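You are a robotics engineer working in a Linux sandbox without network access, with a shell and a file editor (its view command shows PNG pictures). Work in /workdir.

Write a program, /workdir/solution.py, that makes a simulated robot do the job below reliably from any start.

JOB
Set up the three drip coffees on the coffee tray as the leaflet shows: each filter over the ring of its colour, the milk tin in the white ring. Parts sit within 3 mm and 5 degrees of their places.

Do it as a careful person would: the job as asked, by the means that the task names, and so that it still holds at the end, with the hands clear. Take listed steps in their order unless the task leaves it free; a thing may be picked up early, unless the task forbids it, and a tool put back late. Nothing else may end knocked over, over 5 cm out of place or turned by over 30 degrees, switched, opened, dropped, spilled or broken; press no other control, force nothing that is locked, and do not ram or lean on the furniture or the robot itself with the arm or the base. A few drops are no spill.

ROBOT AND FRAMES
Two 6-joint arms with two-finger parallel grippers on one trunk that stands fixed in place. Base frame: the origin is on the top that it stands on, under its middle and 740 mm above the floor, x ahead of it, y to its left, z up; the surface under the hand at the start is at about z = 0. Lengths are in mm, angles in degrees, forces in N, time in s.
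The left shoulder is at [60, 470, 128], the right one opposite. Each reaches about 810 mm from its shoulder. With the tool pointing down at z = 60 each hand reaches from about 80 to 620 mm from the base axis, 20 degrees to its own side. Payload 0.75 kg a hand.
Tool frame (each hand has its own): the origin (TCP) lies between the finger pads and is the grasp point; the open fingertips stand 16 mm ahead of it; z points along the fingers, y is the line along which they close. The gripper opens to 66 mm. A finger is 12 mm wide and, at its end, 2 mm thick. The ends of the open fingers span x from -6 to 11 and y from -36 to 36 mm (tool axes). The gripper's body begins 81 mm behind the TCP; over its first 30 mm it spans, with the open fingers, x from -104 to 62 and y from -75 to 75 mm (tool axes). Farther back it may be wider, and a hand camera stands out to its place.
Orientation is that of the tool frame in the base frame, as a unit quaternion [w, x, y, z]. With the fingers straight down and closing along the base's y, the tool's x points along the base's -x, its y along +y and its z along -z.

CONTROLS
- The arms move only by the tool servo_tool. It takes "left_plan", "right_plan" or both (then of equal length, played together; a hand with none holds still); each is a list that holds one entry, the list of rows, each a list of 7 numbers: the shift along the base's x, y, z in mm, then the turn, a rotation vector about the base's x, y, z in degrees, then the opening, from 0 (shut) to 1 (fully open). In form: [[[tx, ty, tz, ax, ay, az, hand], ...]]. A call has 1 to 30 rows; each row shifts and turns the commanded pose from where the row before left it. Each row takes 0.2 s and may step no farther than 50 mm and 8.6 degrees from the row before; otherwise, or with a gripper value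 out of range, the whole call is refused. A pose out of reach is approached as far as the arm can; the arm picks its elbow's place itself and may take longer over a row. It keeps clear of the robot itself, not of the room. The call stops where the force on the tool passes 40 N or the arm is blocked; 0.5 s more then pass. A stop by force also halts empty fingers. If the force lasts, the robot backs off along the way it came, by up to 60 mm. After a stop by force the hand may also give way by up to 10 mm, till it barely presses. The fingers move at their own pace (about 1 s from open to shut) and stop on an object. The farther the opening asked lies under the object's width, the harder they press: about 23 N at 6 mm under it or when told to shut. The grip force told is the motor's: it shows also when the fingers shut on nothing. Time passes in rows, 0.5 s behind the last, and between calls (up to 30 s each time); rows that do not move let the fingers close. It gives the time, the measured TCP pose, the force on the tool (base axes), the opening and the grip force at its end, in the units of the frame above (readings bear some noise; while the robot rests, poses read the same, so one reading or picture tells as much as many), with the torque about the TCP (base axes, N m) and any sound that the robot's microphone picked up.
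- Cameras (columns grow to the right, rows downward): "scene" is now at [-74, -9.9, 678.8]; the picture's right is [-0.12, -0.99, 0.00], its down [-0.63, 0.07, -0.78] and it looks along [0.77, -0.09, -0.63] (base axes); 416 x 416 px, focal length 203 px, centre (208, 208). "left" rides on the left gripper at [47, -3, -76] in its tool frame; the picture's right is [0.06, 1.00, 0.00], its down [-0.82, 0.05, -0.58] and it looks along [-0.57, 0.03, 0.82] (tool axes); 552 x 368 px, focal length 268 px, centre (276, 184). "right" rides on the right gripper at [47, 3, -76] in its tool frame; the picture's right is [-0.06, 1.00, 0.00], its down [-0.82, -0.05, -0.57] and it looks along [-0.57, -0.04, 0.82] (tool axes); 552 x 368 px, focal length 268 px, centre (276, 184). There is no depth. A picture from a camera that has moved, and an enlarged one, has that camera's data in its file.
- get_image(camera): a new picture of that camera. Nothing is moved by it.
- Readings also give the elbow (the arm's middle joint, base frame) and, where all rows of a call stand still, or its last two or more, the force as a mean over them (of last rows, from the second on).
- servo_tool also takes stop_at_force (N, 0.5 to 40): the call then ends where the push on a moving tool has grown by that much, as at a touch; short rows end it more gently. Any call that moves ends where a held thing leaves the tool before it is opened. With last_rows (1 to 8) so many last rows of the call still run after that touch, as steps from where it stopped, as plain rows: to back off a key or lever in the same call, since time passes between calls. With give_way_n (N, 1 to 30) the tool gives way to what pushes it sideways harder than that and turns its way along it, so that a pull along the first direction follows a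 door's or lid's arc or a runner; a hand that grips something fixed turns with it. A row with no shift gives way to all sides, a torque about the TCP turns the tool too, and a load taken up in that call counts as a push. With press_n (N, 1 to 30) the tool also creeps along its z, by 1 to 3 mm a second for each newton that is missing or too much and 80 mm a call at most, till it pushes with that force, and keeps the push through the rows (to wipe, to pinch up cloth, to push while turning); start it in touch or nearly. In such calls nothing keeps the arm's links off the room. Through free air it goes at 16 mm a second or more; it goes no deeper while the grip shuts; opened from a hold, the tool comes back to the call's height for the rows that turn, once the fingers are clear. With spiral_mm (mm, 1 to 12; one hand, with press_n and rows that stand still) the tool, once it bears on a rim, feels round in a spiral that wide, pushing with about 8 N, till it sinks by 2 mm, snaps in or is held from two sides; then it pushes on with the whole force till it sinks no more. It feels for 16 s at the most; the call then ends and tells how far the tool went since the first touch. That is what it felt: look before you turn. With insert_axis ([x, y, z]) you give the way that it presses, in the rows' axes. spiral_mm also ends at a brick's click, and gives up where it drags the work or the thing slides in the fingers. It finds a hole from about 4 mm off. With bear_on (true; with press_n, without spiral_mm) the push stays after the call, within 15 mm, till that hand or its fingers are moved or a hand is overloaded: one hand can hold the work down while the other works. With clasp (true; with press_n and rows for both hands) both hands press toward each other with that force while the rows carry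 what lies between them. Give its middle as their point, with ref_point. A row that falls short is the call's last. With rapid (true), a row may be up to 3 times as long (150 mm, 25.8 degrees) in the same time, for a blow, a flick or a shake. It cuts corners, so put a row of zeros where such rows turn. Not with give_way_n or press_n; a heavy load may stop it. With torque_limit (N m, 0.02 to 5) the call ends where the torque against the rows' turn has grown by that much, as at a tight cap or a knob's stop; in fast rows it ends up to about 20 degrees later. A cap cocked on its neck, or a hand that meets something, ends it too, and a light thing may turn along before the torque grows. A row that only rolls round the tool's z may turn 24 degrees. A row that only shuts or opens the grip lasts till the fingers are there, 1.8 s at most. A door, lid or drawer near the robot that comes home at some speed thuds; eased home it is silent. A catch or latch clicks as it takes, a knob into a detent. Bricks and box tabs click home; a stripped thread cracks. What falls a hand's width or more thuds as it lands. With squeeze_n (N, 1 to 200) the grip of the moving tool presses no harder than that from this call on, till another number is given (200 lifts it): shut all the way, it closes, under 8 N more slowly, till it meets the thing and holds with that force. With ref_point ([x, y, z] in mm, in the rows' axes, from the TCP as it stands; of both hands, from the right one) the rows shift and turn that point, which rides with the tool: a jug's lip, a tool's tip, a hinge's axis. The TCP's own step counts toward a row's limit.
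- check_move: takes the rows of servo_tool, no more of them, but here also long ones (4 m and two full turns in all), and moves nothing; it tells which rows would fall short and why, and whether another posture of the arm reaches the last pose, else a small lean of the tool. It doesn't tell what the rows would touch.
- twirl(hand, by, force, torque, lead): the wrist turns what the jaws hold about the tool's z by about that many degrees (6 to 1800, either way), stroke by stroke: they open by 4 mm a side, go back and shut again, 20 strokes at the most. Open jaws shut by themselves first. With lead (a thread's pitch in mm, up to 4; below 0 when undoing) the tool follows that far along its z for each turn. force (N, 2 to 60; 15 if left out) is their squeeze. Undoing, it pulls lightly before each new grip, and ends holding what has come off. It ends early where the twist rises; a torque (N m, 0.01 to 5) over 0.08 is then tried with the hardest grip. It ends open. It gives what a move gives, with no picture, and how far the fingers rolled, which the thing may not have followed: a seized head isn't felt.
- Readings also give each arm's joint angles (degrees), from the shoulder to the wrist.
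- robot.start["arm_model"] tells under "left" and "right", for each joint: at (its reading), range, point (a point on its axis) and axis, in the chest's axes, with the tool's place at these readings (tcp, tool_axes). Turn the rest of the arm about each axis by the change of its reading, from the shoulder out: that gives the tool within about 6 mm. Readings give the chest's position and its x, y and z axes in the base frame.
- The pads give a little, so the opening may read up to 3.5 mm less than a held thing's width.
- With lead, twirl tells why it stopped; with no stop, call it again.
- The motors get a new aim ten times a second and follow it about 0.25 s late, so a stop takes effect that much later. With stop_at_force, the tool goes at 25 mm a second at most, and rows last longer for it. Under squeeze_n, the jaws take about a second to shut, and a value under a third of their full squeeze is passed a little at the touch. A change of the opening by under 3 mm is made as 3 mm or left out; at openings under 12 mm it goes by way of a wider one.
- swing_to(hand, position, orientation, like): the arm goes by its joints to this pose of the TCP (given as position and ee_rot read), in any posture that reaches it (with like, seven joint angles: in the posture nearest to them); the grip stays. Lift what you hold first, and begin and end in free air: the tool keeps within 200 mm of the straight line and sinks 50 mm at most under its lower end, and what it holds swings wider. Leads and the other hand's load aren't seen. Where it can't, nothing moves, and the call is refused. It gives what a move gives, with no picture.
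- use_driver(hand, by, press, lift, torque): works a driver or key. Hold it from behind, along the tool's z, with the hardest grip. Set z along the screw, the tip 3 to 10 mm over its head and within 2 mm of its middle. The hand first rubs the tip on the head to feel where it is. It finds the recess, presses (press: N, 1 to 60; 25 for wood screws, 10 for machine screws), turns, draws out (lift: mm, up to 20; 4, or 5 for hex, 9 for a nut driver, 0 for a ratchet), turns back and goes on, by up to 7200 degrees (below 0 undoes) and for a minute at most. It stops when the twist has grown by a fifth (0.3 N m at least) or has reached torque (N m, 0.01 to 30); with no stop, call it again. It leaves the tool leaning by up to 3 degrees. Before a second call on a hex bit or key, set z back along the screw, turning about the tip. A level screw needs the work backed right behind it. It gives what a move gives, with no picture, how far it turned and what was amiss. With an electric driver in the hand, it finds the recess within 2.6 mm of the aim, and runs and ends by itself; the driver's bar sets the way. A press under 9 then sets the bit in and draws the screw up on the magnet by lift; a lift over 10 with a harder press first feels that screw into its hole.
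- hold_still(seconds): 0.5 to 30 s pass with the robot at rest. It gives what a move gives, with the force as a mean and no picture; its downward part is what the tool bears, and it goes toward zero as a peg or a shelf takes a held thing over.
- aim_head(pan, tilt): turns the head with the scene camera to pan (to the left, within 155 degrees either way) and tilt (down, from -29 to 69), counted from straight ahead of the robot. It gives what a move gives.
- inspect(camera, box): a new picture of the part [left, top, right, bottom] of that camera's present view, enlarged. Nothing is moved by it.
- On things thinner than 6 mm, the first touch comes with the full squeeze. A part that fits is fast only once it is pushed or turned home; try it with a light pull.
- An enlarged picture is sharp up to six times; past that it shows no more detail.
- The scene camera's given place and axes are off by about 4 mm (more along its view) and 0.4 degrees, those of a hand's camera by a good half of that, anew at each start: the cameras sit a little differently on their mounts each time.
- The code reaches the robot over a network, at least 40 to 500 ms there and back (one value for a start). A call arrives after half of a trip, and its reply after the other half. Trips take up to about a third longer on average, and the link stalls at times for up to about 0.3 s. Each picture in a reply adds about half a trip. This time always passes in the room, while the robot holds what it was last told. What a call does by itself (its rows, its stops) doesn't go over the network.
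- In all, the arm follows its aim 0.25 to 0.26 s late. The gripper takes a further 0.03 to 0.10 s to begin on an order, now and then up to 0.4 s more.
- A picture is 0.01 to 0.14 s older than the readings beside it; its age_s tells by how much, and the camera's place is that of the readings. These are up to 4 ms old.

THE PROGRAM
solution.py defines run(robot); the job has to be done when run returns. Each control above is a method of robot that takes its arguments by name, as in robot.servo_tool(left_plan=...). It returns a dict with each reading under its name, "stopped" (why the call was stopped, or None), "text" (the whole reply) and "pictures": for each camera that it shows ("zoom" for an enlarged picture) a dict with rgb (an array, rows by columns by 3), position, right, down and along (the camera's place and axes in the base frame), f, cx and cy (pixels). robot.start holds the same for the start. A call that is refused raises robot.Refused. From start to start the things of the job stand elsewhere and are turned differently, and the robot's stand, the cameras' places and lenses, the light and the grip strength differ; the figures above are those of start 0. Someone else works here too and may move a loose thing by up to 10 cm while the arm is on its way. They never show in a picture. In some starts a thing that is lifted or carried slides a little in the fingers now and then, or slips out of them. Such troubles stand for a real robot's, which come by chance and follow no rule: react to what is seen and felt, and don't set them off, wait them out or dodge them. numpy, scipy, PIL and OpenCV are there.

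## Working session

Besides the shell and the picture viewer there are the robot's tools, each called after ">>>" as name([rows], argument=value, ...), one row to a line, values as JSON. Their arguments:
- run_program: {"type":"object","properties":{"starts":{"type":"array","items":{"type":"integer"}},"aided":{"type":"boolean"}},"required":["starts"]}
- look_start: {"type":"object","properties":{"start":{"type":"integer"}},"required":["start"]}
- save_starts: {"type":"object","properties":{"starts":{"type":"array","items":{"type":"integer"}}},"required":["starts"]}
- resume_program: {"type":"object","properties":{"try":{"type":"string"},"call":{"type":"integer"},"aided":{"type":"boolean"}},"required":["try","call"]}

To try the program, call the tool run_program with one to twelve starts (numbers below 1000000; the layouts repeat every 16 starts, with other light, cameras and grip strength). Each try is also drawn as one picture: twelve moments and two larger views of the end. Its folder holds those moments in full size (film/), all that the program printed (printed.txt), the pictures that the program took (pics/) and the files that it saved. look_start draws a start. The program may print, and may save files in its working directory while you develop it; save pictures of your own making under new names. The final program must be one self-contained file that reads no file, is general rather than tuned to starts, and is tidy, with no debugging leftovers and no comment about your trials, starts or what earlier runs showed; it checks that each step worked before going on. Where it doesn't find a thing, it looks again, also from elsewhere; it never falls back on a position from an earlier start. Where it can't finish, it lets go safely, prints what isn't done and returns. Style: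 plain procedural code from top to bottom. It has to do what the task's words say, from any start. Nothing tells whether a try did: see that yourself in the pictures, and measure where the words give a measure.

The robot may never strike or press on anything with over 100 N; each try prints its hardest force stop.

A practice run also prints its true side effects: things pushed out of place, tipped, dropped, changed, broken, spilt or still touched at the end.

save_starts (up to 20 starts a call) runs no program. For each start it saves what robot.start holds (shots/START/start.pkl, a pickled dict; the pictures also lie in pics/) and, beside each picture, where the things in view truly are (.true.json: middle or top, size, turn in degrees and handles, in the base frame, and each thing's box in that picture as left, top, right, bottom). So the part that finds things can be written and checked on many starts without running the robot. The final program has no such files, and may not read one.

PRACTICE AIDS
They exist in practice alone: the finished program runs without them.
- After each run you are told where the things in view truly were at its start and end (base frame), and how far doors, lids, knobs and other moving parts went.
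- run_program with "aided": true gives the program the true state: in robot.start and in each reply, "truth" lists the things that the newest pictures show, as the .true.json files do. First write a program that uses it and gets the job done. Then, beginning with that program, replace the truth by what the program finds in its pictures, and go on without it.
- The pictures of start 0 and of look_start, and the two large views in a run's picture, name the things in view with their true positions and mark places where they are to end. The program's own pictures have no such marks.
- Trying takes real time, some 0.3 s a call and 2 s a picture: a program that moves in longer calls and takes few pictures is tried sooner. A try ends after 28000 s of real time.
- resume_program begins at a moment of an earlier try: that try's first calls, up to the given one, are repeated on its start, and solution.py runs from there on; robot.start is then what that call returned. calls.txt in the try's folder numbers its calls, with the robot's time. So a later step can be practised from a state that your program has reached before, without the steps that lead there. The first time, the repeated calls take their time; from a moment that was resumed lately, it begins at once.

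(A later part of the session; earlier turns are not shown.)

>>> run_program(starts=[137,140,141,142,143,144,145,146,147,148,149,150])

```text
start 137: the program ran to its end; ended at 1474 s after 1232 calls; force stops 0; side effects: none; picture: runs/026_start137/film.png
truly, at the start (base frame, mm): coffee tray middle [482.0, -20.0, 21.0], turned 90.0 degrees; small drip glass middle [368.0, -454.0, 40.0], turned 47.0 degrees; red drip plate middle [482.0, -293.0, 17.0], turned 9.0 degrees; red filter chamber middle [400.0, 201.0, 39.0], turned 49.0 degrees; coffee press disc middle [680.0, -86.0, 20.0], turned 65.0 degrees; red filter lid middle [672.0, 66.0, 20.0], turned 70.0 degrees; small drip glass middle [387.0, -336.0, 48.0], turned 0.0 degrees; gold drip plate middle [502.0, 139.0, 17.0], turned 90.0 degrees; gold filter chamber middle [397.0, -179.0, 39.0], turned 180.0 degrees; coffee press disc middle [607.0, -277.0, 24.0], turned 90.0 degrees; gold filter lid middle [607.0, -375.0, 23.0], turned 90.0 degrees; small drip glass middle [558.0, 365.0, 48.0], turned -20.0 degrees; teal drip plate middle [607.0, -179.0, 17.0], turned 90.0 degrees; teal filter chamber middle [485.0, -416.0, 39.0], turned -169.0 degrees; coffee press disc middle [607.0, 237.0, 24.0], turned 90.0 degrees; teal filter lid middle [529.0, 250.0, 23.0], turned 148.0 degrees
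truly, at the end (base frame, mm): coffee tray middle [482.0, -20.0, 21.0], turned 90.0 degrees; small drip glass middle [534.0, -72.0, 62.0], turned 85.0 degrees; red drip plate middle [431.0, -72.0, 105.0], turned 33.0 degrees; red filter chamber middle [430.0, -72.0, 135.0], turned 87.0 degrees; red filter lid middle [672.0, 66.0, 20.0], turned 70.0 degrees; small drip glass middle [430.0, -72.0, 62.0], turned 25.0 degrees; gold drip plate middle [430.0, 32.0, 105.0], turned 77.0 degrees; gold filter chamber middle [431.0, 32.0, 135.0], turned -90.0 degrees; gold filter lid middle [430.0, 32.0, 175.0], turned 131.0 degrees; small drip glass middle [431.0, 32.0, 62.0], turned 40.0 degrees; teal drip plate middle [534.0, -72.0, 105.0], turned 103.0 degrees; teal filter chamber middle [534.0, -71.0, 135.0], turned -91.0 degrees; teal filter lid middle [534.0, -71.0, 175.0], turned 77.0 degrees; orange t-shirt middle [313.0, 508.0, 32.0], its own corners (two of the hem, then the upper outer ends) [[317.0, 429.0, 1.0], [309.0, 501.0, 1.0], [411.0, 557.0, 1.0], [236.0, 453.0, 1.0]], the middle of its top edge [336.0, 592.0, 5.0], 20% lying open
The glass: it slipped out.
The red lid: the fingers didn't get round it.
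The red lid: the fingers didn't get round it.
The red lid: the fingers didn't get round it.
The red lid: the fingers didn't get round it.
The red lid: the fingers didn't get round it.
The red lid: the fingers didn't get round it.
The red lid: the fingers didn't get round it.
The red lid: the fingers didn't get round it.
The red lid: the fingers didn't get round it.
The red lid: the fingers didn't get round it.
The red lid: the fingers didn't get round it.
The red lid: the fingers didn't get round it.
The red lid: the fingers didn't get round it.
Not done: there is no lid at the red ring.

start 140: the program ran to its end; ended at 906 s after 546 calls; force stops 0; side effects: none; picture: runs/026_start140/film.png
truly, at the start (base frame, mm): coffee tray middle [482.0, -20.0, 21.0], turned 90.0 degrees; small drip glass middle [360.0, -408.0, 48.0], turned -169.0 degrees; red drip plate middle [502.0, -277.0, 17.0], turned 90.0 degrees; red filter chamber middle [390.0, 150.0, 39.0], turned 16.0 degrees; coffee press disc middle [523.0, -196.0, 24.0], turned -100.0 degrees; red filter lid middle [651.0, 34.0, 23.0], turned 22.0 degrees; small drip glass middle [397.0, -277.0, 48.0], turned 90.0 degrees; gold drip plate middle [502.0, 139.0, 17.0], turned 90.0 degrees; gold filter chamber middle [397.0, -179.0, 39.0], turned 180.0 degrees; coffee press disc middle [601.0, -312.0, 24.0], turned -114.0 degrees; small drip glass middle [313.0, 360.0, 44.0], turned 93.0 degrees; teal drip plate middle [674.0, -186.0, 14.0], turned -119.0 degrees; teal filter chamber middle [527.0, -409.0, 39.0], turned -104.0 degrees; coffee press disc middle [590.0, 252.0, 24.0], turned -169.0 degrees; teal filter lid middle [674.0, 228.0, 20.0], turned -76.0 degrees;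 small milk tin middle [581.0, 347.0, 34.0], turned 155.0 degrees
truly, at the end (base frame, mm): coffee tray middle [482.0, -20.0, 21.0], turned 90.0 degrees; small drip glass middle [533.0, -72.0, 62.0], turned -141.0 degrees; red drip plate middle [430.0, -72.0, 105.0], turned 113.0 degrees; red filter chamber middle [429.0, -73.0, 135.0], turned -91.0 degrees; red filter lid middle [430.0, -72.0, 175.0], turned 4.0 degrees; small drip glass middle [430.0, -71.0, 62.0], turned 107.0 degrees; gold drip plate middle [431.0, 32.0, 105.0], turned 77.0 degrees; gold filter chamber middle [431.0, 32.0, 135.0], turned -90.0 degrees; gold filter lid middle [431.0, 32.0, 175.0], turned 7.0 degrees; small drip glass middle [429.0, 33.0, 62.0], turned 66.0 degrees; teal drip plate middle [533.0, -72.0, 105.0], turned -105.0 degrees; teal filter chamber middle [533.0, -72.0, 135.0], turned -90.0 degrees; teal filter lid middle [534.0, -73.0, 175.0], turned -102.0 degrees; orange t-shirt middle [313.0, 508.0, 32.0], its own corners (two of the hem, then the upper outer ends) [[317.0, 429.0, 1.0], [309.0, 501.0, 1.0], [411.0, 557.0, 1.0], [236.0, 453.0, 1.0]], the middle of its top edge [336.0, 592.0, 5.0], 20% lying open; coffee leaflet middle [196.0, -134.0, 133.0], turned 87.0 degrees
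The red chamber: it isn't where it was.
The three coffees and the tin are set up.

start 141: the program ran to its end; ended at 1340 s after 728 calls; force stops 0; side effects: none; picture: runs/026_start141/film.png
truly, at the start (base frame, mm): coffee tray middle [482.0, -70.0, 21.0], turned 90.0 degrees; small drip glass middle [390.0, -495.0, 44.0], turned 121.0 degrees; red drip plate middle [502.0, -327.0, 17.0], turned 90.0 degrees; red filter chamber middle [397.0, 89.0, 39.0], turned 180.0 degrees; coffee press disc middle [502.0, -229.0, 24.0], turned 90.0 degrees; red filter lid middle [672.0, 108.0, 20.0], turned 158.0 degrees; small drip glass middle [412.0, -371.0, 48.0], turned 163.0 degrees; gold drip plate middle [668.0, -38.0, 15.0], turned -159.0 degrees; gold filter chamber middle [371.0, -247.0, 39.0], turned 26.0 degrees; coffee press disc middle [609.0, -352.0, 24.0], turned -178.0 degrees; gold filter lid middle [647.0, -442.0, 23.0], turned 26.0 degrees; small drip glass middle [606.0, 282.0, 48.0], turned 122.0 degrees; teal drip plate middle [671.0, -205.0, 14.0], turned -174.0 degrees; teal filter chamber middle [491.0, -482.0, 37.0], turned 172.0 degrees; coffee press disc middle [558.0, 178.0, 24.0], turned -38.0 degrees; teal filter lid middle [415.0, 198.0, 23.0], turned -179.0 degrees
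truly, at the end (base frame, mm): coffee tray middle [482.0, -70.0, 21.0], turned 90.0 degrees; red drip plate middle [431.0, -122.0, 105.0], turned 113.0 degrees; red filter chamber middle [430.0, -122.0, 135.0], turned -90.0 degrees; red filter lid middle [430.0, -122.0, 175.0], turned 128.0 degrees; small drip glass middle [430.0, -122.0, 62.0], turned -169.0 degrees; gold drip plate middle [430.0, -19.0, 105.0], turned -162.0 degrees; gold filter chamber middle [430.0, -18.0, 135.0], turned 90.0 degrees; gold filter lid middle [429.0, -19.0, 175.0], turned 75.0 degrees; small drip glass middle [431.0, -18.0, 62.0], turned -40.0 degrees; teal drip plate middle [533.0, -122.0, 105.0], turned -161.0 degrees; teal filter chamber middle [534.0, -122.0, 135.0], turned -91.0 degrees; teal filter lid middle [534.0, -123.0, 175.0], turned 163.0 degrees; orange t-shirt middle [313.0, 458.0, 32.0], its own corners (two of the hem, then the upper outer ends) [[317.0, 379.0, 1.0], [309.0, 451.0, 1.0], [411.0, 507.0, 1.0], [236.0, 403.0, 1.0]], the middle of its top edge [336.0, 542.0, 5.0], 20% lying open
The glass: it slipped out.
The teal chamber: it slipped out.
The three coffees and the tin are set up.

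start 142: the program ran to its end; ended at 1104 s after 613 calls; force stops 0; side effects: none; picture: runs/026_start142/film.png
truly, at the start (base frame, mm): coffee tray middle [487.0, -26.0, 21.0], turned 89.0 degrees; small drip glass middle [357.0, -396.0, 48.0], turned -137.0 degrees; red drip plate middle [503.0, -284.0, 17.0], turned 89.0 degrees; red filter chamber middle [405.0, 134.0, 39.0], turned 179.0 degrees; coffee press disc middle [677.0, -88.0, 22.0], turned -30.0 degrees; red filter lid middle [655.0, 41.0, 23.0], turned 22.0 degrees; small drip glass middle [408.0, -281.0, 48.0], turned 15.0 degrees; gold drip plate middle [510.0, 132.0, 17.0], turned 89.0 degrees; gold filter chamber middle [400.0, -184.0, 39.0], turned 179.0 degrees; coffee press disc middle [644.0, -333.0, 24.0], turned -139.0 degrees; gold filter lid middle [633.0, -427.0, 23.0], turned 44.0 degrees; small drip glass middle [372.0, 244.0, 48.0], turned -173.0 degrees; teal drip plate middle [610.0, -187.0, 17.0], turned 89.0 degrees; teal filter chamber middle [512.0, -450.0, 31.0], turned -45.0 degrees; coffee press disc middle [609.0, 307.0, 24.0], turned 172.0 degrees; teal filter lid middle [511.0, 230.0, 23.0], turned 89.0 degrees
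truly, at the end (base frame, mm): coffee tray middle [487.0, -26.0, 21.0], turned 89.0 degrees; small drip glass middle [435.0, -78.0, 62.0], turned -104.0 degrees; red drip plate middle [434.0, -79.0, 105.0], turned 112.0 degrees; red filter chamber middle [435.0, -78.0, 135.0], turned 87.0 degrees; red filter lid middle [435.0, -77.0, 175.0], turned 7.0 degrees; small drip glass middle [540.0, -79.0, 62.0], turned 26.0 degrees; gold drip plate middle [436.0, 27.0, 105.0], turned 74.0 degrees; gold filter chamber middle [437.0, 27.0, 135.0], turned -90.0 degrees; coffee press disc middle [539.0, -79.0, 142.0], turned -114.0 degrees; gold filter lid middle [437.0, 26.0, 175.0], turned 92.0 degrees; small drip glass middle [436.0, 27.0, 62.0], turned 173.0 degrees; teal drip plate middle [538.0, -79.0, 105.0], turned 101.0 degrees; teal filter chamber middle [539.0, -80.0, 135.0], turned -92.0 degrees; coffee press disc middle [437.0, 25.0, 142.0], turned 138.0 degrees; teal filter lid middle [539.0, -79.0, 175.0], turned 37.0 degrees; small milk tin middle [540.0, 24.0, 48.0], turned 68.0 degrees
The three coffees and the tin are set up.

start 143: the program ran to its end; ended at 1107 s after 768 calls; force stops 0; side effects: none; picture: runs/026_start143/film.png
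truly, at the start (base frame, mm): coffee tray middle [481.0, -18.0, 21.0], turned 90.0 degrees; small drip glass middle [377.0, -395.0, 48.0], turned 125.0 degrees; red drip plate middle [501.0, -275.0, 17.0], turned 90.0 degrees; red filter chamber middle [396.0, 141.0, 39.0], turned 180.0 degrees; coffee press disc middle [501.0, -177.0, 24.0], turned 90.0 degrees; red filter lid middle [672.0, 63.0, 20.0], turned -162.0 degrees; small drip glass middle [396.0, -275.0, 48.0], turned 90.0 degrees; gold drip plate middle [501.0, 141.0, 17.0], turned 90.0 degrees; gold filter chamber middle [396.0, -177.0, 39.0], turned 180.0 degrees; coffee press disc middle [606.0, -275.0, 24.0], turned 90.0 degrees; gold filter lid middle [621.0, -355.0, 23.0], turned 147.0 degrees; small drip glass middle [437.0, 237.0, 48.0], turned -126.0 degrees; teal drip plate middle [606.0, -177.0, 17.0], turned 90.0 degrees; teal filter chamber middle [500.0, -373.0, 39.0], turned 180.0 degrees; coffee press disc middle [644.0, 234.0, 24.0], turned 87.0 degrees; teal filter lid middle [587.0, 361.0, 23.0], turned -114.0 degrees
truly, at the end (base frame, mm): coffee tray middle [481.0, -18.0, 21.0], turned 90.0 degrees; small drip glass middle [533.0, -70.0, 62.0], turned 152.0 degrees; red drip plate middle [427.0, -69.0, 105.0], turned 127.0 degrees; red filter chamber middle [396.0, 141.0, 39.0], turned 180.0 degrees; coffee press disc middle [501.0, -177.0, 24.0], turned 90.0 degrees; red filter lid middle [672.0, 63.0, 20.0], turned -162.0 degrees; small drip glass middle [429.0, -70.0, 62.0], turned 104.0 degrees; gold drip plate middle [430.0, 34.0, 105.0], turned 69.0 degrees; gold filter chamber middle [396.0, -177.0, 39.0], turned 180.0 degrees; coffee press disc middle [606.0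, -275.0, 24.0], turned 90.0 degrees; gold filter lid middle [621.0, -355.0, 23.0], turned 147.0 degrees; small drip glass middle [429.0, 34.0, 62.0], turned -145.0 degrees; teal drip plate middle [573.0, -149.0, 19.0], turned -27.0 degrees; teal filter chamber middle [500.0, -373.0, 39.0], turned 180.0 degrees; coffee press disc middle [644.0, 234.0, 24.0], turned 87.0 degrees; teal filter lid middle [587.0, 361.0, 23.0], turned -114.0 degrees
The teal plate: it slipped out.
The teal plate: the fingers didn't close on it.
The teal plate: the fingers didn't close on it.
The teal plate: the fingers didn't close on it.
The teal plate: the fingers didn't close on it.
The teal plate: the fingers didn't get round it.
The teal plate: the fingers didn't close on it.
Not done: there is no plate at the teal ring; there is no chamber at the teal ring; there is no chamber at the gold ring; there is no chamber at the red ring; there is no disc at the teal ring; there is no disc at the gold ring; there is no disc at the red ring; there is no lid at the teal ring; there is no lid at the gold ring; there is no lid at the red ring.

start 144: the program ran to its end; ended at 918 s after 575 calls; force stops 0; side effects: none; picture: runs/026_start144/film.png
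truly, at the start (base frame, mm): coffee tray middle [482.0, -20.0, 21.0], turned 90.0 degrees; small drip glass middle [408.0, -449.0, 44.0], turned -159.0 degrees; red drip plate middle [502.0, -277.0, 17.0], turned 90.0 degrees; red filter chamber middle [397.0, 139.0, 39.0], turned 180.0 degrees; coffee press disc middle [653.0, -69.0, 24.0], turned -146.0 degrees; red filter lid middle [590.0, 188.0, 23.0], turned 76.0 degrees; small drip glass middle [375.0, -281.0, 48.0], turned 84.0 degrees; gold drip plate middle [502.0, 139.0, 17.0], turned 90.0 degrees; gold filter chamber middle [397.0, -179.0, 39.0], turned 180.0 degrees; coffee press disc middle [607.0, -277.0, 24.0], turned 90.0 degrees; gold filter lid middle [649.0, -352.0, 23.0], turned 163.0 degrees; small drip glass middle [489.0, 252.0, 48.0], turned -20.0 degrees; teal drip plate middle [607.0, -179.0, 17.0], turned 90.0 degrees; teal filter chamber middle [494.0, -417.0, 39.0], turned 95.0 degrees; coffee press disc middle [682.0, 233.0, 20.0], turned -5.0 degrees; teal filter lid middle [588.0, 324.0, 23.0], turned 67.0 degrees
truly, at the end (base frame, mm): coffee tray middle [482.0, -20.0, 21.0], turned 90.0 degrees; small drip glass middle [534.0, -72.0, 62.0], turned -124.0 degrees; red drip plate middle [429.0, -72.0, 105.0], turned 114.0 degrees; red filter chamber middle [430.0, -72.0, 135.0], turned 90.0 degrees; red filter lid middle [430.0, -72.0, 175.0], turned 47.0 degrees; small drip glass middle [431.0, -72.0, 62.0], turned 100.0 degrees; gold drip plate middle [429.0, 32.0, 105.0], turned 71.0 degrees; gold filter chamber middle [429.0, 32.0, 135.0], turned -89.0 degrees; gold filter lid middle [430.0, 32.0, 175.0], turned -155.0 degrees; small drip glass middle [430.0, 31.0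, 62.0], turned -42.0 degrees; teal drip plate middle [534.0, -72.0, 105.0], turned 102.0 degrees; teal filter chamber middle [534.0, -73.0, 135.0], turned 89.0 degrees; teal filter lid middle [533.0, -72.0, 175.0], turned 4.0 degrees; orange t-shirt middle [313.0, 508.0, 32.0], its own corners (two of the hem, then the upper outer ends) [[317.0, 429.0, 1.0], [309.0, 501.0, 1.0], [411.0, 557.0, 1.0], [236.0, 453.0, 1.0]], the middle of its top edge [336.0, 592.0, 5.0], 20% lying open
The three coffees and the tin are set up.

start 145: the program ran to its end; ended at 1189 s after 772 calls; force stops 0; side effects: none; picture: runs/026_start145/film.png
truly, at the start (base frame, mm): coffee tray middle [482.0, -120.0, 21.0], turned 90.0 degrees; small drip glass middle [407.0, -514.0, 48.0], turned -143.0 degrees; red drip plate middle [505.0, -387.0, 17.0], turned -174.0 degrees; red filter chamber middle [397.0, 39.0, 39.0], turned -180.0 degrees; coffee press disc middle [532.0, -284.0, 24.0], turned -9.0 degrees; red filter lid middle [669.0, -38.0, 21.0], turned 145.0 degrees; small drip glass middle [355.0, -391.0, 48.0], turned -126.0 degrees; gold drip plate middle [502.0, 39.0, 17.0], turned 90.0 degrees; gold filter chamber middle [401.0, -299.0, 39.0], turned -6.0 degrees; coffee press disc middle [628.0, -412.0, 24.0], turned -177.0 degrees; gold filter lid middle [613.0, -546.0, 15.0], turned 148.0 degrees; small drip glass middle [604.0, 231.0, 48.0], turned -70.0 degrees; teal drip plate middle [667.0, -211.0, 15.0], turned 45.0 degrees; teal filter chamber middle [502.0, -475.0, 39.0], turned 180.0 degrees; coffee press disc middle [319.0, 170.0, 20.0], turned 58.0 degrees; teal filter lid middle [593.0, 135.0, 23.0], turned 179.0 degrees
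truly, at the end (base frame, mm): coffee tray middle [482.0, -120.0, 21.0], turned 90.0 degrees; red drip plate middle [430.0, -172.0, 105.0], turned 165.0 degrees; red filter chamber middle [431.0, -173.0, 135.0], turned 90.0 degrees; coffee press disc middle [534.0, -173.0, 142.0], turned 2.0 degrees; red filter lid middle [430.0, -172.0, 175.0], turned 115.0 degrees; small drip glass middle [431.0, -173.0, 62.0], turned -102.0 degrees; gold drip plate middle [430.0, -68.0, 105.0], turned 78.0 degrees; gold filter chamber middle [430.0, -69.0, 135.0], turned 90.0 degrees; coffee press disc middle [431.0, -172.0, 142.0], turned -142.0 degrees; gold filter lid middle [429.0, -68.0, 175.0], turned -157.0 degrees; small drip glass middle [430.0, -67.0, 62.0], turned -102.0 degrees; teal drip plate middle [534.0, -172.0, 105.0], turned 52.0 degrees; teal filter chamber middle [535.0, -172.0, 135.0], turned -91.0 degrees; coffee press disc middle [431.0, -70.0, 142.0], turned 88.0 degrees; teal filter lid middle [534.0, -173.0, 175.0], turned 126.0 degrees; small milk tin middle [534.0, -68.0, 48.0], turned 157.0 degrees
The red chamber: it isn't where it was.
The red lid: it slipped out.
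The three coffees and the tin are set up.

start 146: the program ran to its end; ended at 991 s after 599 calls; force stops 0; side effects: none; picture: runs/026_start146/film.png
truly, at the start (base frame, mm): coffee tray middle [482.0, -20.0, 21.0], turned 90.0 degrees; small drip glass middle [376.0, -445.0, 40.0], turned 10.0 degrees; red drip plate middle [502.0, -277.0, 17.0], turned 90.0 degrees; red filter chamber middle [391.0, 130.0, 39.0], turned 2.0 degrees; coffee press disc middle [483.0, -183.0, 24.0], turned 155.0 degrees; red filter lid middle [670.0, -22.0, 21.0], turned 14.0 degrees; small drip glass middle [390.0, -322.0, 48.0], turned 105.0 degrees; gold drip plate middle [502.0, 139.0, 17.0], turned 90.0 degrees; gold filter chamber middle [397.0, -179.0, 39.0], turned 180.0 degrees; coffee press disc middle [617.0, -308.0, 24.0], turned -168.0 degrees; gold filter lid middle [622.0, -446.0, 15.0], turned -81.0 degrees; small drip glass middle [364.0, 251.0, 48.0], turned -65.0 degrees; teal drip plate middle [635.0, -201.0, 17.0], turned 119.0 degrees; teal filter chamber middle [513.0, -440.0, 35.0], turned 72.0 degrees; coffee press disc middle [578.0, 293.0, 24.0], turned -59.0 degrees; teal filter lid middle [502.0, 237.0, 23.0], turned 90.0 degrees
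truly, at the end (base frame, mm): coffee tray middle [482.0, -20.0, 21.0], turned 90.0 degrees; red drip plate middle [429.0, -73.0, 105.0], turned 112.0 degrees; red filter chamber middle [430.0, -72.0, 135.0], turned -90.0 degrees; coffee press disc middle [534.0, -71.0, 142.0], turned 161.0 degrees; red filter lid middle [430.0, -72.0, 175.0], turned 21.0 degrees; small drip glass middle [430.0, -72.0, 62.0], turned 126.0 degrees; gold drip plate middle [430.0, 32.0, 105.0], turned 70.0 degrees; gold filter chamber middle [430.0, 32.0, 135.0], turned -90.0 degrees; gold filter lid middle [430.0, 32.0, 175.0], turned -30.0 degrees; small drip glass middle [430.0, 32.0, 62.0], turned -79.0 degrees; teal drip plate middle [534.0, -72.0, 105.0], turned 134.0 degrees; teal filter chamber middle [534.0, -73.0, 135.0], turned 90.0 degrees; coffee press disc middle [431.0, 31.0, 142.0], turned -91.0 degrees; teal filter lid middle [533.0, -73.0, 175.0], turned 2.0 degrees; small milk tin middle [534.0, 32.0, 48.0], turned -152.0 degrees; orange t-shirt middle [313.0, 508.0, 32.0], its own corners (two of the hem, then the upper outer ends) [[317.0, 429.0, 1.0], [309.0, 501.0, 1.0], [411.0, 557.0, 1.0], [236.0, 453.0, 1.0]], the middle of its top edge [336.0, 592.0, 5.0], 20% lying open
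The three coffees and the tin are set up.

start 147: the program ran to its end; ended at 1068 s after 559 calls; force stops 0; side effects: none; picture: runs/026_start147/film.png
truly, at the start (base frame, mm): coffee tray middle [482.0, -20.0, 21.0], turned 90.0 degrees; small drip glass middle [458.0, -447.0, 40.0], turned -160.0 degrees; red drip plate middle [462.0, -307.0, 17.0], turned 85.0 degrees; red filter chamber middle [628.0, 148.0, 39.0], turned 130.0 degrees; coffee press disc middle [552.0, -188.0, 24.0], turned -23.0 degrees; red filter lid middle [649.0, 21.0, 23.0], turned -75.0 degrees; small drip glass middle [369.0, -280.0, 48.0], turned -101.0 degrees; gold drip plate middle [502.0, 139.0, 17.0], turned 90.0 degrees; gold filter chamber middle [397.0, -179.0, 39.0], turned 180.0 degrees; coffee press disc middle [594.0, -275.0, 24.0], turned 144.0 degrees; gold filter lid middle [639.0, -429.0, 20.0], turned 115.0 degrees; small drip glass middle [403.0, 211.0, 48.0], turned 3.0 degrees; teal drip plate middle [644.0, -110.0, 17.0], turned 95.0 degrees; teal filter chamber middle [533.0, -436.0, 36.0], turned -94.0 degrees; coffee press disc middle [646.0, 304.0, 24.0], turned -59.0 degrees; teal filter lid middle [502.0, 237.0, 23.0], turned 90.0 degrees
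truly, at the end (base frame, mm): coffee tray middle [482.0, -20.0, 21.0], turned 90.0 degrees; small drip glass middle [534.0, -72.0, 62.0], turned -124.0 degrees; red drip plate middle [429.0, -72.0, 105.0], turned 110.0 degrees; red filter chamber middle [429.0, -72.0, 135.0], turned 88.0 degrees; coffee press disc middle [535.0, -73.0, 142.0], turned -13.0 degrees; red filter lid middle [430.0, -71.0, 175.0], turned -60.0 degrees; small drip glass middle [431.0, -72.0, 62.0], turned -85.0 degrees; gold drip plate middle [429.0, 32.0, 105.0], turned 77.0 degrees; gold filter chamber middle [431.0, 32.0, 135.0], turned -90.0 degrees; gold filter lid middle [430.0, 31.0, 175.0], turned 161.0 degrees; small drip glass middle [431.0, 32.0, 62.0], turned -14.0 degrees; teal drip plate middle [535.0, -73.0, 105.0], turned 68.0 degrees; teal filter chamber middle [534.0, -72.0, 135.0], turned -91.0 degrees; coffee press disc middle [430.0, 32.0, 142.0], turned -94.0 degrees; teal filter lid middle [535.0, -72.0, 175.0], turned 96.0 degrees; small milk tin middle [534.0, 32.0, 48.0], turned 50.0 degrees
The three coffees and the tin are set up.

start 148: the program ran to its end; ended at 1069 s after 639 calls; force stops 0; side effects: none; picture: runs/026_start148/film.png
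truly, at the start (base frame, mm): coffee tray middle [482.0, -70.0, 21.0], turned 90.0 degrees; small drip glass middle [403.0, -458.0, 48.0], turned 119.0 degrees; red drip plate middle [502.0, -327.0, 17.0], turned 90.0 degrees; red filter chamber middle [397.0, 89.0, 39.0], turned 180.0 degrees; coffee press disc middle [486.0, -236.0, 24.0], turned -82.0 degrees; red filter lid middle [658.0, 106.0, 23.0], turned -149.0 degrees; small drip glass middle [361.0, -358.0, 48.0], turned 120.0 degrees; gold drip plate middle [502.0, 89.0, 17.0], turned 90.0 degrees; gold filter chamber middle [397.0, -229.0, 39.0], turned 180.0 degrees; coffee press disc middle [607.0, -327.0, 24.0], turned 90.0 degrees; gold filter lid middle [645.0, -486.0, 19.0], turned -9.0 degrees; small drip glass middle [346.0, 192.0, 48.0], turned 60.0 degrees; teal drip plate middle [667.0, -202.0, 15.0], turned -26.0 degrees; teal filter chamber middle [518.0, -483.0, 36.0], turned -115.0 degrees; coffee press disc middle [672.0, 222.0, 22.0], turned 165.0 degrees; teal filter lid middle [502.0, 187.0, 23.0], turned 90.0 degrees
truly, at the end (base frame, mm): coffee tray middle [482.0, -70.0, 21.0], turned 90.0 degrees; small drip glass middle [534.0, -122.0, 62.0], turned 153.0 degrees; red drip plate middle [430.0, -122.0, 105.0], turned 115.0 degrees; red filter chamber middle [430.0, -123.0, 135.0], turned -90.0 degrees; red filter lid middle [430.0, -124.0, 175.0], turned -175.0 degrees; small drip glass middle [431.0, -122.0, 62.0], turned 143.0 degrees; gold drip plate middle [430.0, -19.0, 105.0], turned 70.0 degrees; gold filter chamber middle [429.0, -19.0, 135.0], turned -90.0 degrees; gold filter lid middle [430.0, -19.0, 175.0], turned 43.0 degrees; small drip glass middle [430.0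, -17.0, 62.0], turned 51.0 degrees; teal drip plate middle [534.0, -123.0, 105.0], turned -13.0 degrees; teal filter chamber middle [534.0, -123.0, 135.0], turned -90.0 degrees; teal filter lid middle [534.0, -122.0, 175.0], turned 56.0 degrees; orange t-shirt middle [313.0, 458.0, 32.0], its own corners (two of the hem, then the upper outer ends) [[317.0, 379.0, 1.0], [309.0, 451.0, 1.0], [411.0, 507.0, 1.0], [236.0, 403.0, 1.0]], the middle of its top edge [336.0, 542.0, 5.0], 20% lying open
The gold plate: it isn't where it was.
The three coffees and the tin are set up.

start 149: the program ran to its end; ended at 984 s after 558 calls; force stops 0; side effects: none; picture: runs/026_start149/film.png
truly, at the start (base frame, mm): coffee tray middle [482.0, -20.0, 21.0], turned 90.0 degrees; small drip glass middle [371.0, -386.0, 48.0], turned 62.0 degrees; red drip plate middle [502.0, -277.0, 17.0], turned 90.0 degrees; red filter chamber middle [397.0, 139.0, 39.0], turned 180.0 degrees; coffee press disc middle [502.0, -179.0, 24.0], turned 90.0 degrees; red filter lid middle [655.0, 161.0, 23.0], turned 114.0 degrees; small drip glass middle [371.0, -280.0, 48.0], turned 4.0 degrees; gold drip plate middle [502.0, 139.0, 17.0], turned 90.0 degrees; gold filter chamber middle [397.0, -179.0, 39.0], turned 180.0 degrees; coffee press disc middle [624.0, -311.0, 24.0], turned 175.0 degrees; gold filter lid middle [647.0, -417.0, 23.0], turned 73.0 degrees; small drip glass middle [566.0, 358.0, 48.0], turned -13.0 degrees; teal drip plate middle [649.0, -184.0, 17.0], turned 102.0 degrees; teal filter chamber middle [506.0, -405.0, 39.0], turned 134.0 degrees; coffee press disc middle [633.0, 266.0, 24.0], turned -179.0 degrees; teal filter lid middle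 [323.0, 267.0, 19.0], turned 16.0 degrees
truly, at the end (base frame, mm): coffee tray middle [482.0, -20.0, 21.0], turned 90.0 degrees; small drip glass middle [533.0, -72.0, 62.0], turned 88.0 degrees; red drip plate middle [430.0, -72.0, 105.0], turned 114.0 degrees; red filter chamber middle [429.0, -73.0, 135.0], turned 90.0 degrees; red filter lid middle [429.0, -73.0, 175.0], turned 86.0 degrees; small drip glass middle [430.0, -72.0, 62.0], turned 20.0 degrees; gold drip plate middle [430.0, 32.0, 105.0], turned 70.0 degrees; gold filter chamber middle [430.0, 33.0, 135.0], turned -90.0 degrees; gold filter lid middle [430.0, 32.0, 175.0], turned 122.0 degrees; small drip glass middle [431.0, 32.0, 62.0], turned -51.0 degrees; teal drip plate middle [533.0, -72.0, 105.0], turned 118.0 degrees; teal filter chamber middle [533.0, -73.0, 135.0], turned 91.0 degrees; teal filter lid middle [534.0, -73.0, 175.0], turned 36.0 degrees; orange t-shirt middle [313.0, 508.0, 32.0], its own corners (two of the hem, then the upper outer ends) [[317.0, 429.0, 1.0], [309.0, 501.0, 1.0], [411.0, 557.0, 1.0], [236.0, 453.0, 1.0]], the middle of its top edge [336.0, 592.0, 5.0], 20% lying open
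The three coffees and the tin are set up.

start 150: the program ran to its end; ended at 818 s after 534 calls; force stops 0; side effects: none; picture: runs/026_start150/film.png
truly, at the start (base frame, mm): coffee tray middle [482.0, -20.0, 21.0], turned 90.0 degrees; small drip glass middle [357.0, -402.0, 48.0], turned -60.0 degrees; red drip plate middle [502.0, -277.0, 17.0], turned 90.0 degrees; red filter chamber middle [388.0, 192.0, 39.0], turned -113.0 degrees; coffee press disc middle [502.0, -179.0, 24.0], turned 90.0 degrees; red filter lid middle [681.0, 73.0, 19.0], turned -167.0 degrees; small drip glass middle [372.0, -310.0, 48.0], turned 129.0 degrees; gold drip plate middle [502.0, 139.0, 17.0], turned 90.0 degrees; gold filter chamber middle [384.0, -219.0, 39.0], turned 7.0 degrees; coffee press disc middle [587.0, -275.0, 24.0], turned 157.0 degrees; gold filter lid middle [634.0, -376.0, 23.0], turned -135.0 degrees; small drip glass middle [607.0, 236.0, 48.0], turned -155.0 degrees; teal drip plate middle [649.0, -107.0, 17.0], turned -159.0 degrees; teal filter chamber middle [520.0, -403.0, 39.0], turned 69.0 degrees; coffee press disc middle [618.0, 334.0, 24.0], turned -36.0 degrees; teal filter lid middle [502.0, 237.0, 23.0], turned 90.0 degrees
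truly, at the end (base frame, mm): coffee tray middle [482.0, -20.0, 21.0], turned 90.0 degrees; red drip plate middle [430.0, -72.0, 105.0], turned 113.0 degrees; red filter chamber middle [430.0, -72.0, 135.0], turned -90.0 degrees; red filter lid middle [431.0, -72.0, 175.0], turned 170.0 degrees; small drip glass middle [430.0, -72.0, 62.0], turned 149.0 degrees; gold drip plate middle [430.0, 32.0, 105.0], turned 77.0 degrees; gold filter chamber middle [430.0, 31.0, 135.0], turned 91.0 degrees; gold filter lid middle [430.0, 32.0, 175.0], turned -91.0 degrees; small drip glass middle [430.0, 32.0, 62.0], turned 178.0 degrees; teal drip plate middle [534.0, -72.0, 105.0], turned 173.0 degrees; teal filter chamber middle [534.0, -72.0, 135.0], turned 90.0 degrees; teal filter lid middle [534.0, -72.0, 175.0], turned 31.0 degrees; orange t-shirt middle [313.0, 508.0, 32.0], its own corners (two of the hem, then the upper outer ends) [[317.0, 429.0, 1.0], [309.0, 501.0, 1.0], [411.0, 557.0, 1.0], [236.0, 453.0, 1.0]], the middle of its top edge [336.0, 592.0, 5.0], 20% lying open
The three coffees and the tin are set up.
```

```bash
cd /workdir; grep -n "MOVE.*lid:red" runs/026_start137/notes.txt | head -20; n=$(grep -n "MOVE.*lid:red" runs/026_start137/notes.txt | head -1 | cut -d: -f1); sed -n "$n,+45p" runs/026_start137/notes.txt
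```

```text
196:553 MOVE t888 lid:red [668.  59.   6.] -> red left lean 61 take 0 put 8 cost 28
201:617 MOVE t933 lid:red [668.  59.   6.] -> red left lean 61 take 8 put 8 cost 36
206:671 MOVE t978 lid:red [668.  59.   6.] -> red left lean 64 take -16 put 24 cost 41
211:717 MOVE t1017 lid:red [668.  58.   6.] -> red left lean 64 take 16 put 24 cost 46
216:768 MOVE t1060 lid:red [668.  59.   6.] -> red left lean 64 take -16 put 24 cost 50
221:822 MOVE t1105 lid:red [668.  59.   6.] -> red left lean 64 take 16 put 24 cost 55
226:876 MOVE t1152 lid:red [668.  59.   6.] -> red left lean 67 take -24 put 24 cost 59
231:928 MOVE t1198 lid:red [668.  59.   6.] -> red left lean 67 take 24 put 24 cost 62
236:998 MOVE t1258 lid:red [668.  59.   6.] -> red left lean 61 take -8 put 8 cost 65
241:1044 MOVE t1298 lid:red [668.  59.   6.] -> red left lean 67 take -24 put 24 cost 71
246:1091 MOVE t1340 lid:red [668.  59.   6.] -> red left lean 67 take 24 put 24 cost 72
251:1138 MOVE t1384 lid:red [668.  59.   6.] -> red left lean 58 take 0 put 0 cost 75
256:1183 MOVE t1427 lid:red [668.  59.   6.] -> red left lean 67 take -24 put 24 cost 81
553 MOVE t888 lid:red [668.  59.   6.] -> red left lean 61 take 0 put 8 cost 28
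558    look f0.60 d[ 0.   0.1 -0. ] [ 0.  0. -0.] lid 0.70 [ 0.3 -0.4  0.3] [ 0.1 -0.3 -0. ]
580 EASE FAILED 21 [-0.2  0.   4.9] tilt 0.7
582 TROUBLE the fingers didn't get round it
582 RESURVEY
617 MOVE t933 lid:red [668.  59.   6.] -> red left lean 61 take 8 put 8 cost 36
620    look f0.53 d[-0. -0.  0.] [-0.  0. -0.] lid 0.62 [ 0.2  0.1 -0. ] [-0.1 -0.1  0. ]
634 EASE FAILED 13 [-3.1  2.9  8.7] tilt 1.1
636 TROUBLE the fingers didn't get round it
636 RESURVEY
671 MOVE t978 lid:red [668.  59.   6.] -> red left lean 64 take -16 put 24 cost 41
674    look f0.56 d[ 0.2  0.2 -0.2] [ 0.  -0.   0.1] lid 0.63 [ 0.1 -0.5  0.2] [-0. -0.  0.]
680 EASE FAILED 5 [-6.9  8.8 12.9] tilt 0.8
682 TROUBLE the fingers didn't get round it
682 RESURVEY
717 MOVE t1017 lid:red [668.  58.   6.] -> red left lean 64 take 16 put 24 cost 46
720    look f0.62 d[-0.  -0.2  0.1] [-0. -0. -0.] lid 0.72 [-0.   0.6 -0.3] [ 0.1  0.1 -0. ]
731 EASE FAILED 10 [-8.5  3.6 14.9] tilt 0.7
733 TROUBLE the fingers didn't get round it
733 RESURVEY
768 MOVE t1060 lid:red [668.  59.   6.] -> red left lean 64 take -16 put 24 cost 50
771    look f0.60 d[-0.1  0.2 -0.1] [ 0.  0. -0.] lid 0.67 [ 0.  -0.6  0.3] [-0. -0.  0.]
785 EASE FAILED 13 [-1.6 -0.8  6.1] tilt 0.8
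787 TROUBLE the fingers didn't get round it
787 RESURVEY
822 MOVE t1105 lid:red [668.  59.   6.] -> red left lean 64 take 16 put 24 cost 55
825    look f0.59 d[-0.  -0.1  0.1] [-0.  0. -0.] lid 0.69 [ 0.1  0.5 -0.2] [-0.1 -0.1  0. ]
839 EASE FAILED 13 [ 0.8 -0.5  6.4] tilt 0.8
841 TROUBLE the fingers didn't get round it
841 RESURVEY
876 MOVE t1152 lid:red [668.  59.   6.] -> red left lean 67 take -24 put 24 cost 59
879    look f0.63 d[-0.   0.2  0. ] [-0.  0. -0.] lid 0.70 [-0.2 -0.5  0.1] [-0.1  0.2  0. ]
891 EASE FAILED 11 [-3.1  5.7  9.9] tilt 1.3
893 TROUBLE the fingers didn't get round it
893 RESURVEY
928 MOVE t1198 lid:red [668.  59.   6.] -> red left lean 67 take 24 put 24 cost 62
931    look f0.54 d[-0.  -0.2  0. ] [-0.  0. -0.] lid 0.63 [ 0.2  0.5 -0. ] [ 0.  -0.1 -0. ]
961 EASE FAILED 29 [-1.9  1.3  6.8] tilt 1.0
963 TROUBLE the fingers didn't get round it
963 RESURVEY
998 MOVE t1258 lid:red [668.  59.   6.] -> red left lean 61 take -8 put 8 cost 65
1001    look f0.56 d[0.  0.1 0. ] [ 0. -0.  0.] lid 0.65 [-0.1 -0.3 -0.1] [ 0.1 -0.  -0. ]
1007 EASE FAILED 5 [-8.   8.6 15.2] tilt 1.0
1009 TROUBLE the fingers didn't get round it
1009 RESURVEY
1044 MOVE t1298 lid:red [668.  59.   6.] -> red left lean 67 take -24 put 24 cost 71
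```

```bash
cd /workdir; cat src/g_motion.py
```

```text
# ---------------------------------------------------------------- moving an arm

# The hand lies off its reading by: joint offsets, sag of four joints per N m, shift and
# tilt of the shoulder, shift and tilt of the tool, and a rest that holds only nearby.
ERROR_SIZES = np.r_[np.array([1, 1, 1, 2, 2, 3, 0.3, 0.5, 2, 2]) * DEG, 6, 6, 3, 0.5 * DEG, 0.5 * DEG,
                    0.7, 0.7, 0.7, 0.3 * DEG, 0.3 * DEG, [0.5] * 3, [0.12 * DEG] * 3]
SHOULDER_SHIFT, NEARBY = slice(10, 13), slice(20, 26)
# A joint rests off its command by a sag, and by friction against its last motion.
SAG_PER_TORQUE = np.array([0, -0.18, -0.13, -1.6, -1.0, 0]) * DEG
FRICTION = np.array([0.33, 0.15, 0, 0, 0.1, 0.2]) * DEG
FRICTION_PER_TORQUE = np.array([0, 0.09, 0.135, 0, 0, 0]) * DEG
MOST_LEAD = np.array([0.8, 0.8, 2.0, 0.8, 2.0, 0.8]) * DEG
SQUEEZE = 16
NUDGE = 4.0


def new_arm(hand, reply):
    arm = {"hand": hand, "errors": np.zeros(len(ERROR_SIZES)), "spread": np.diag(ERROR_SIZES ** 2),
           "directions": np.zeros(6), "lead": np.zeros(6), "opening": FULL_OPENING, "held": None,
           "looked_from": np.zeros(3)}
    note_reading(arm, reply)
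    return arm


def note_reading(arm, reply):
    hand = arm["hand"]
    w, x, y, z = reply[hand + "_ee_rot"]
    axes = Rotation.from_quat([x, y, z, w]).as_matrix()
    arm["read"] = np.array(reply[hand + "_position"], float), axes
    arm["q"] = inverse(hand, *arm["read"])[0]
    arm["width"] = reply[hand + "_opening"]
    arm["posture"] = list(reply[hand + "_joint angles"])


def true_pose(hand, q, errors):
    """Where the tool truly is at these joint readings."""
    sag = np.r_[0, errors[6:10], 0] * gravity_torques(hand, q)
    position, axes = forward(hand, q + errors[:6] + sag)[:2]
    tilt = turn([*errors[13:15], 0])
    position = tilt @ (position + axes @ errors[15:18] - SHOULDER[hand]) + SHOULDER[hand]
    return (position + errors[SHOULDER_SHIFT] + errors[20:23],
            turn(errors[23:]) @ tilt @ axes @ turn([*errors[18:20], 0]))


def pose_of(arm):
    return true_pose(arm["hand"], arm["q"], arm["errors"])


def twist_between(start, end):
    return np.r_[end[0] - start[0], turn_of(end[1] @ start[1].T)]


def joints_for(arm, pose):
    """The readings at which the tool truly takes the pose; short of reach it leans more."""
    hand, aim = arm["hand"], pose
    for _ in range(3):
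        q = inverse(hand, *aim)[0]
        read, true = forward(hand, q), true_pose(hand, q, arm["errors"])
        aim = read[0] + pose[0] - true[0], pose[1] @ true[1].T @ read[1]
    return inverse(hand, *leaned(hand, aim, 2))[0]


def lag_of(arm, q, directions):
    """How far the commands lead the joints when these come in the given directions."""
    torques = gravity_torques(arm["hand"], q)
    return SAG_PER_TORQUE * torques + directions * (FRICTION + FRICTION_PER_TORQUE * np.abs(torques))


def command_for(arm, q, directions):
    command = q + lag_of(arm, q, directions) + arm["lead"]
    command[2] = max(command[2], LOWEST[2])
    return forward(arm["hand"], command)[:2]


def swing(robot, arm, command):
    """Moves the arm by its joints, which also makes its commanded pose known."""
    x, y, z, w = Rotation.from_matrix(command[1]).as_quat().tolist()
    try:
        note_reading(arm, robot.swing_to(hand=arm["hand"], position=command[0].tolist(),
                                         orientation=[w, x, y, z], like=arm["posture"]))
    except robot.Refused:
        command = arm["read"]
    arm["command"] = command


def send(robot, arm, commands):
    """Plays commanded poses as rows. Returns whether they ran without a stop."""
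    rows = []
    for command in commands:
        twist = twist_between(arm["command"], command) / [1, 1, 1, DEG, DEG, DEG]
        count = int(max(np.linalg.norm(twist[:3]) / 48, np.linalg.norm(twist[3:]) / 8.4)) + 1
        rows += [[*(twist / count).tolist(), arm["opening"] / FULL_OPENING]] * count
        arm["command"] = command
    for first in range(0, len(rows), 30):
        plan = {arm["hand"] + "_plan": [rows[first:first + 30]]}
        try:
            reply = robot.servo_tool(**plan, squeeze_n=SQUEEZE)
        except robot.Refused:
            reply = dict(robot.hold_still(seconds=0.5), stopped="refused")
        note_reading(arm, reply)
        if reply["stopped"]:
            arm["directions"], arm["lead"] = np.zeros(6), np.zeros(6)
            swing(robot, arm, command_for(arm, arm["q"], 0))
            return False
    return True


def set_opening(robot, arm, opening):
    arm["opening"] = min(opening, FULL_OPENING)
    return send(robot, arm, [arm["command"]] * 2)


def follow(robot, arm, corners):
    """Takes the tool along straight legs, each begun and ended slowly."""
    pose, q, commands = pose_of(arm), arm["q"], []
    arm["lead"] = np.zeros(6)
    for corner in corners:
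        way = distance_between(pose, corner)
        times = np.linspace(0, 1, int(min(27, 2 + way / 40 + 0.7 * np.sqrt(way))) + 1)
        shares = times ** 2 * (3 - 2 * times)
        path = np.array([q] + [joints_for(arm, each)
                               for each in poses_between(arm["hand"], pose, corner, shares[1:])])
        directions = np.clip(np.diff(path, axis=0) / np.diff(shares)[:, None] / (0.04 * DEG), -1, 1)
        leg = [command_for(arm, q, 0.7 * directions[0])]
        leg += [command_for(arm, each, direction) for each, direction in zip(path[1:], directions)]
        if len(commands) + len(leg) > 29:
            if not send(robot, arm, commands):
                return False
            commands = []
        pose, q, commands = corner, path[-1], commands + leg
        arm["directions"] = directions[-1]
    return send(robot, arm, commands)


def place_of(pose, point):
    return pose[0] + pose[1] @ point


def nudge(robot, arm, shift, axes, point, way):
    """A small step that shifts a point of the tool, and turns the tool toward the axes if it can.

    The wrist makes the fine corrections. The three big joints stick, so they only go on
    in the directions that the way of approach asks of them.
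    """
    hand, q, last = arm["hand"], arm["q"], arm["directions"]
    position, read, joint_axes, joint_points = forward(hand, q)
    slopes = np.c_[np.cross(joint_axes, position + read @ point - joint_points), joint_axes].T
    onward = np.linalg.solve(slopes, np.r_[way, 0, 0, 0])
    allowed = np.where(np.abs(onward) > 0.04 * DEG, np.sign(onward), np.rint(last))[:3]
    low = np.r_[np.where(allowed < 0, -1, -1e-6), -1, -1, -1]
    high = np.r_[np.where(allowed > 0, 1, 1e-6), 1, 1, 1]
    weights = 1 / np.array([0.3, 0.3, 0.6, 1.5 * DEG, 1.5 * DEG, 1.0 * DEG])
    wanted = np.r_[shift, turn_of(axes @ pose_of(arm)[1].T)]
    step = lsq_linear(np.vstack([slopes * weights[:, None], np.eye(6) / (5 * DEG)]),
                      np.r_[wanted * weights, np.zeros(6)], (low, high)).x
    lead = inverse(hand, *arm["command"])[0] - q - lag_of(arm, q, last)
    arm["lead"] = np.clip((arm["lead"] + lead) / 2, -MOST_LEAD, MOST_LEAD)
    arm["directions"] = np.where(np.abs(step) > 0.02 * DEG, np.sign(step), last)
    return send(robot, arm, [command_for(arm, q + step, arm["directions"])])


def ease_to(robot, arm, pose, point, way, tolerance, gate=0.0):
    """Feeds a point of the tool along the way to where the pose puts it, and mends its aim.

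    The gate, so far before the end, is passed only when well aimed. Returns whether the
    point got there, or stuck just short of it and well past the gate.
    """
    waits, pushes, nearest, outside = 0, 0, np.inf, True
    for _ in range(30):
        miss = place_of(pose, point) - place_of(pose_of(arm), point)
        ahead = miss @ way
        aside = miss - ahead * way
        if ahead < nearest - 1:
            nearest, pushes = ahead, 0
        if outside and ahead < gate:
            waits, outside = 0, False
        advance = np.clip(ahead, 0, NUDGE)
        if ahead < 1.2 and np.linalg.norm(aside) < tolerance + max(0, -ahead - 1) / 2 + waits / 8:
            return True
        if ahead > gate > 0 and np.linalg.norm(aside) > 1.1 + waits / 8:
            advance = min(advance, max(0, ahead - gate - 3))
        waits += advance < 1.2
        pushes += advance / NUDGE / (2 if ahead > gate + 4 > 4 else 1)
        if pushes > 4.5:
            break
        if not nudge(robot, arm, aside + advance * way, pose[1], point, way):
            return False
    return ahead < (min(gate - 2, 4) if gate else 2.5)


def travel(robot, world, arm, pose, anyhow=False):
    """Takes the hand and what it holds to a pose, over the things in between.

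    With anyhow, it takes the highest way where no way keeps the usual room.
    """
    hand, held, start = arm["hand"], arm["held"], pose_of(arm)
    load = None if held is None else load_of(held, arm["hold"])
    opening = arm["width"] if held else max(arm["width"], arm["opening"])
    corners = route(world, hand, start, pose, opening, standing(world, held), load)
    if corners is None:
        if not anyhow:
            return False
        corners = [raised(hand, start, 320, 0), raised(hand, pose, 320, 0), pose]
    ways = [distance_between(a, b) for a, b in zip([start] + corners, corners)]
    return follow(robot, arm, [corner for corner, way in zip(corners[:-1], ways) if way > 1] + [pose])


def park(robot, world, arm):
    """Takes the hand out of the way and out of the head camera's sight."""
    home = HOME[arm["hand"]], pointing(0, 0)
    for _ in range(3):
        if distance_between(pose_of(arm), home) > 50:
            travel(robot, world, arm, home, anyhow=True)
```

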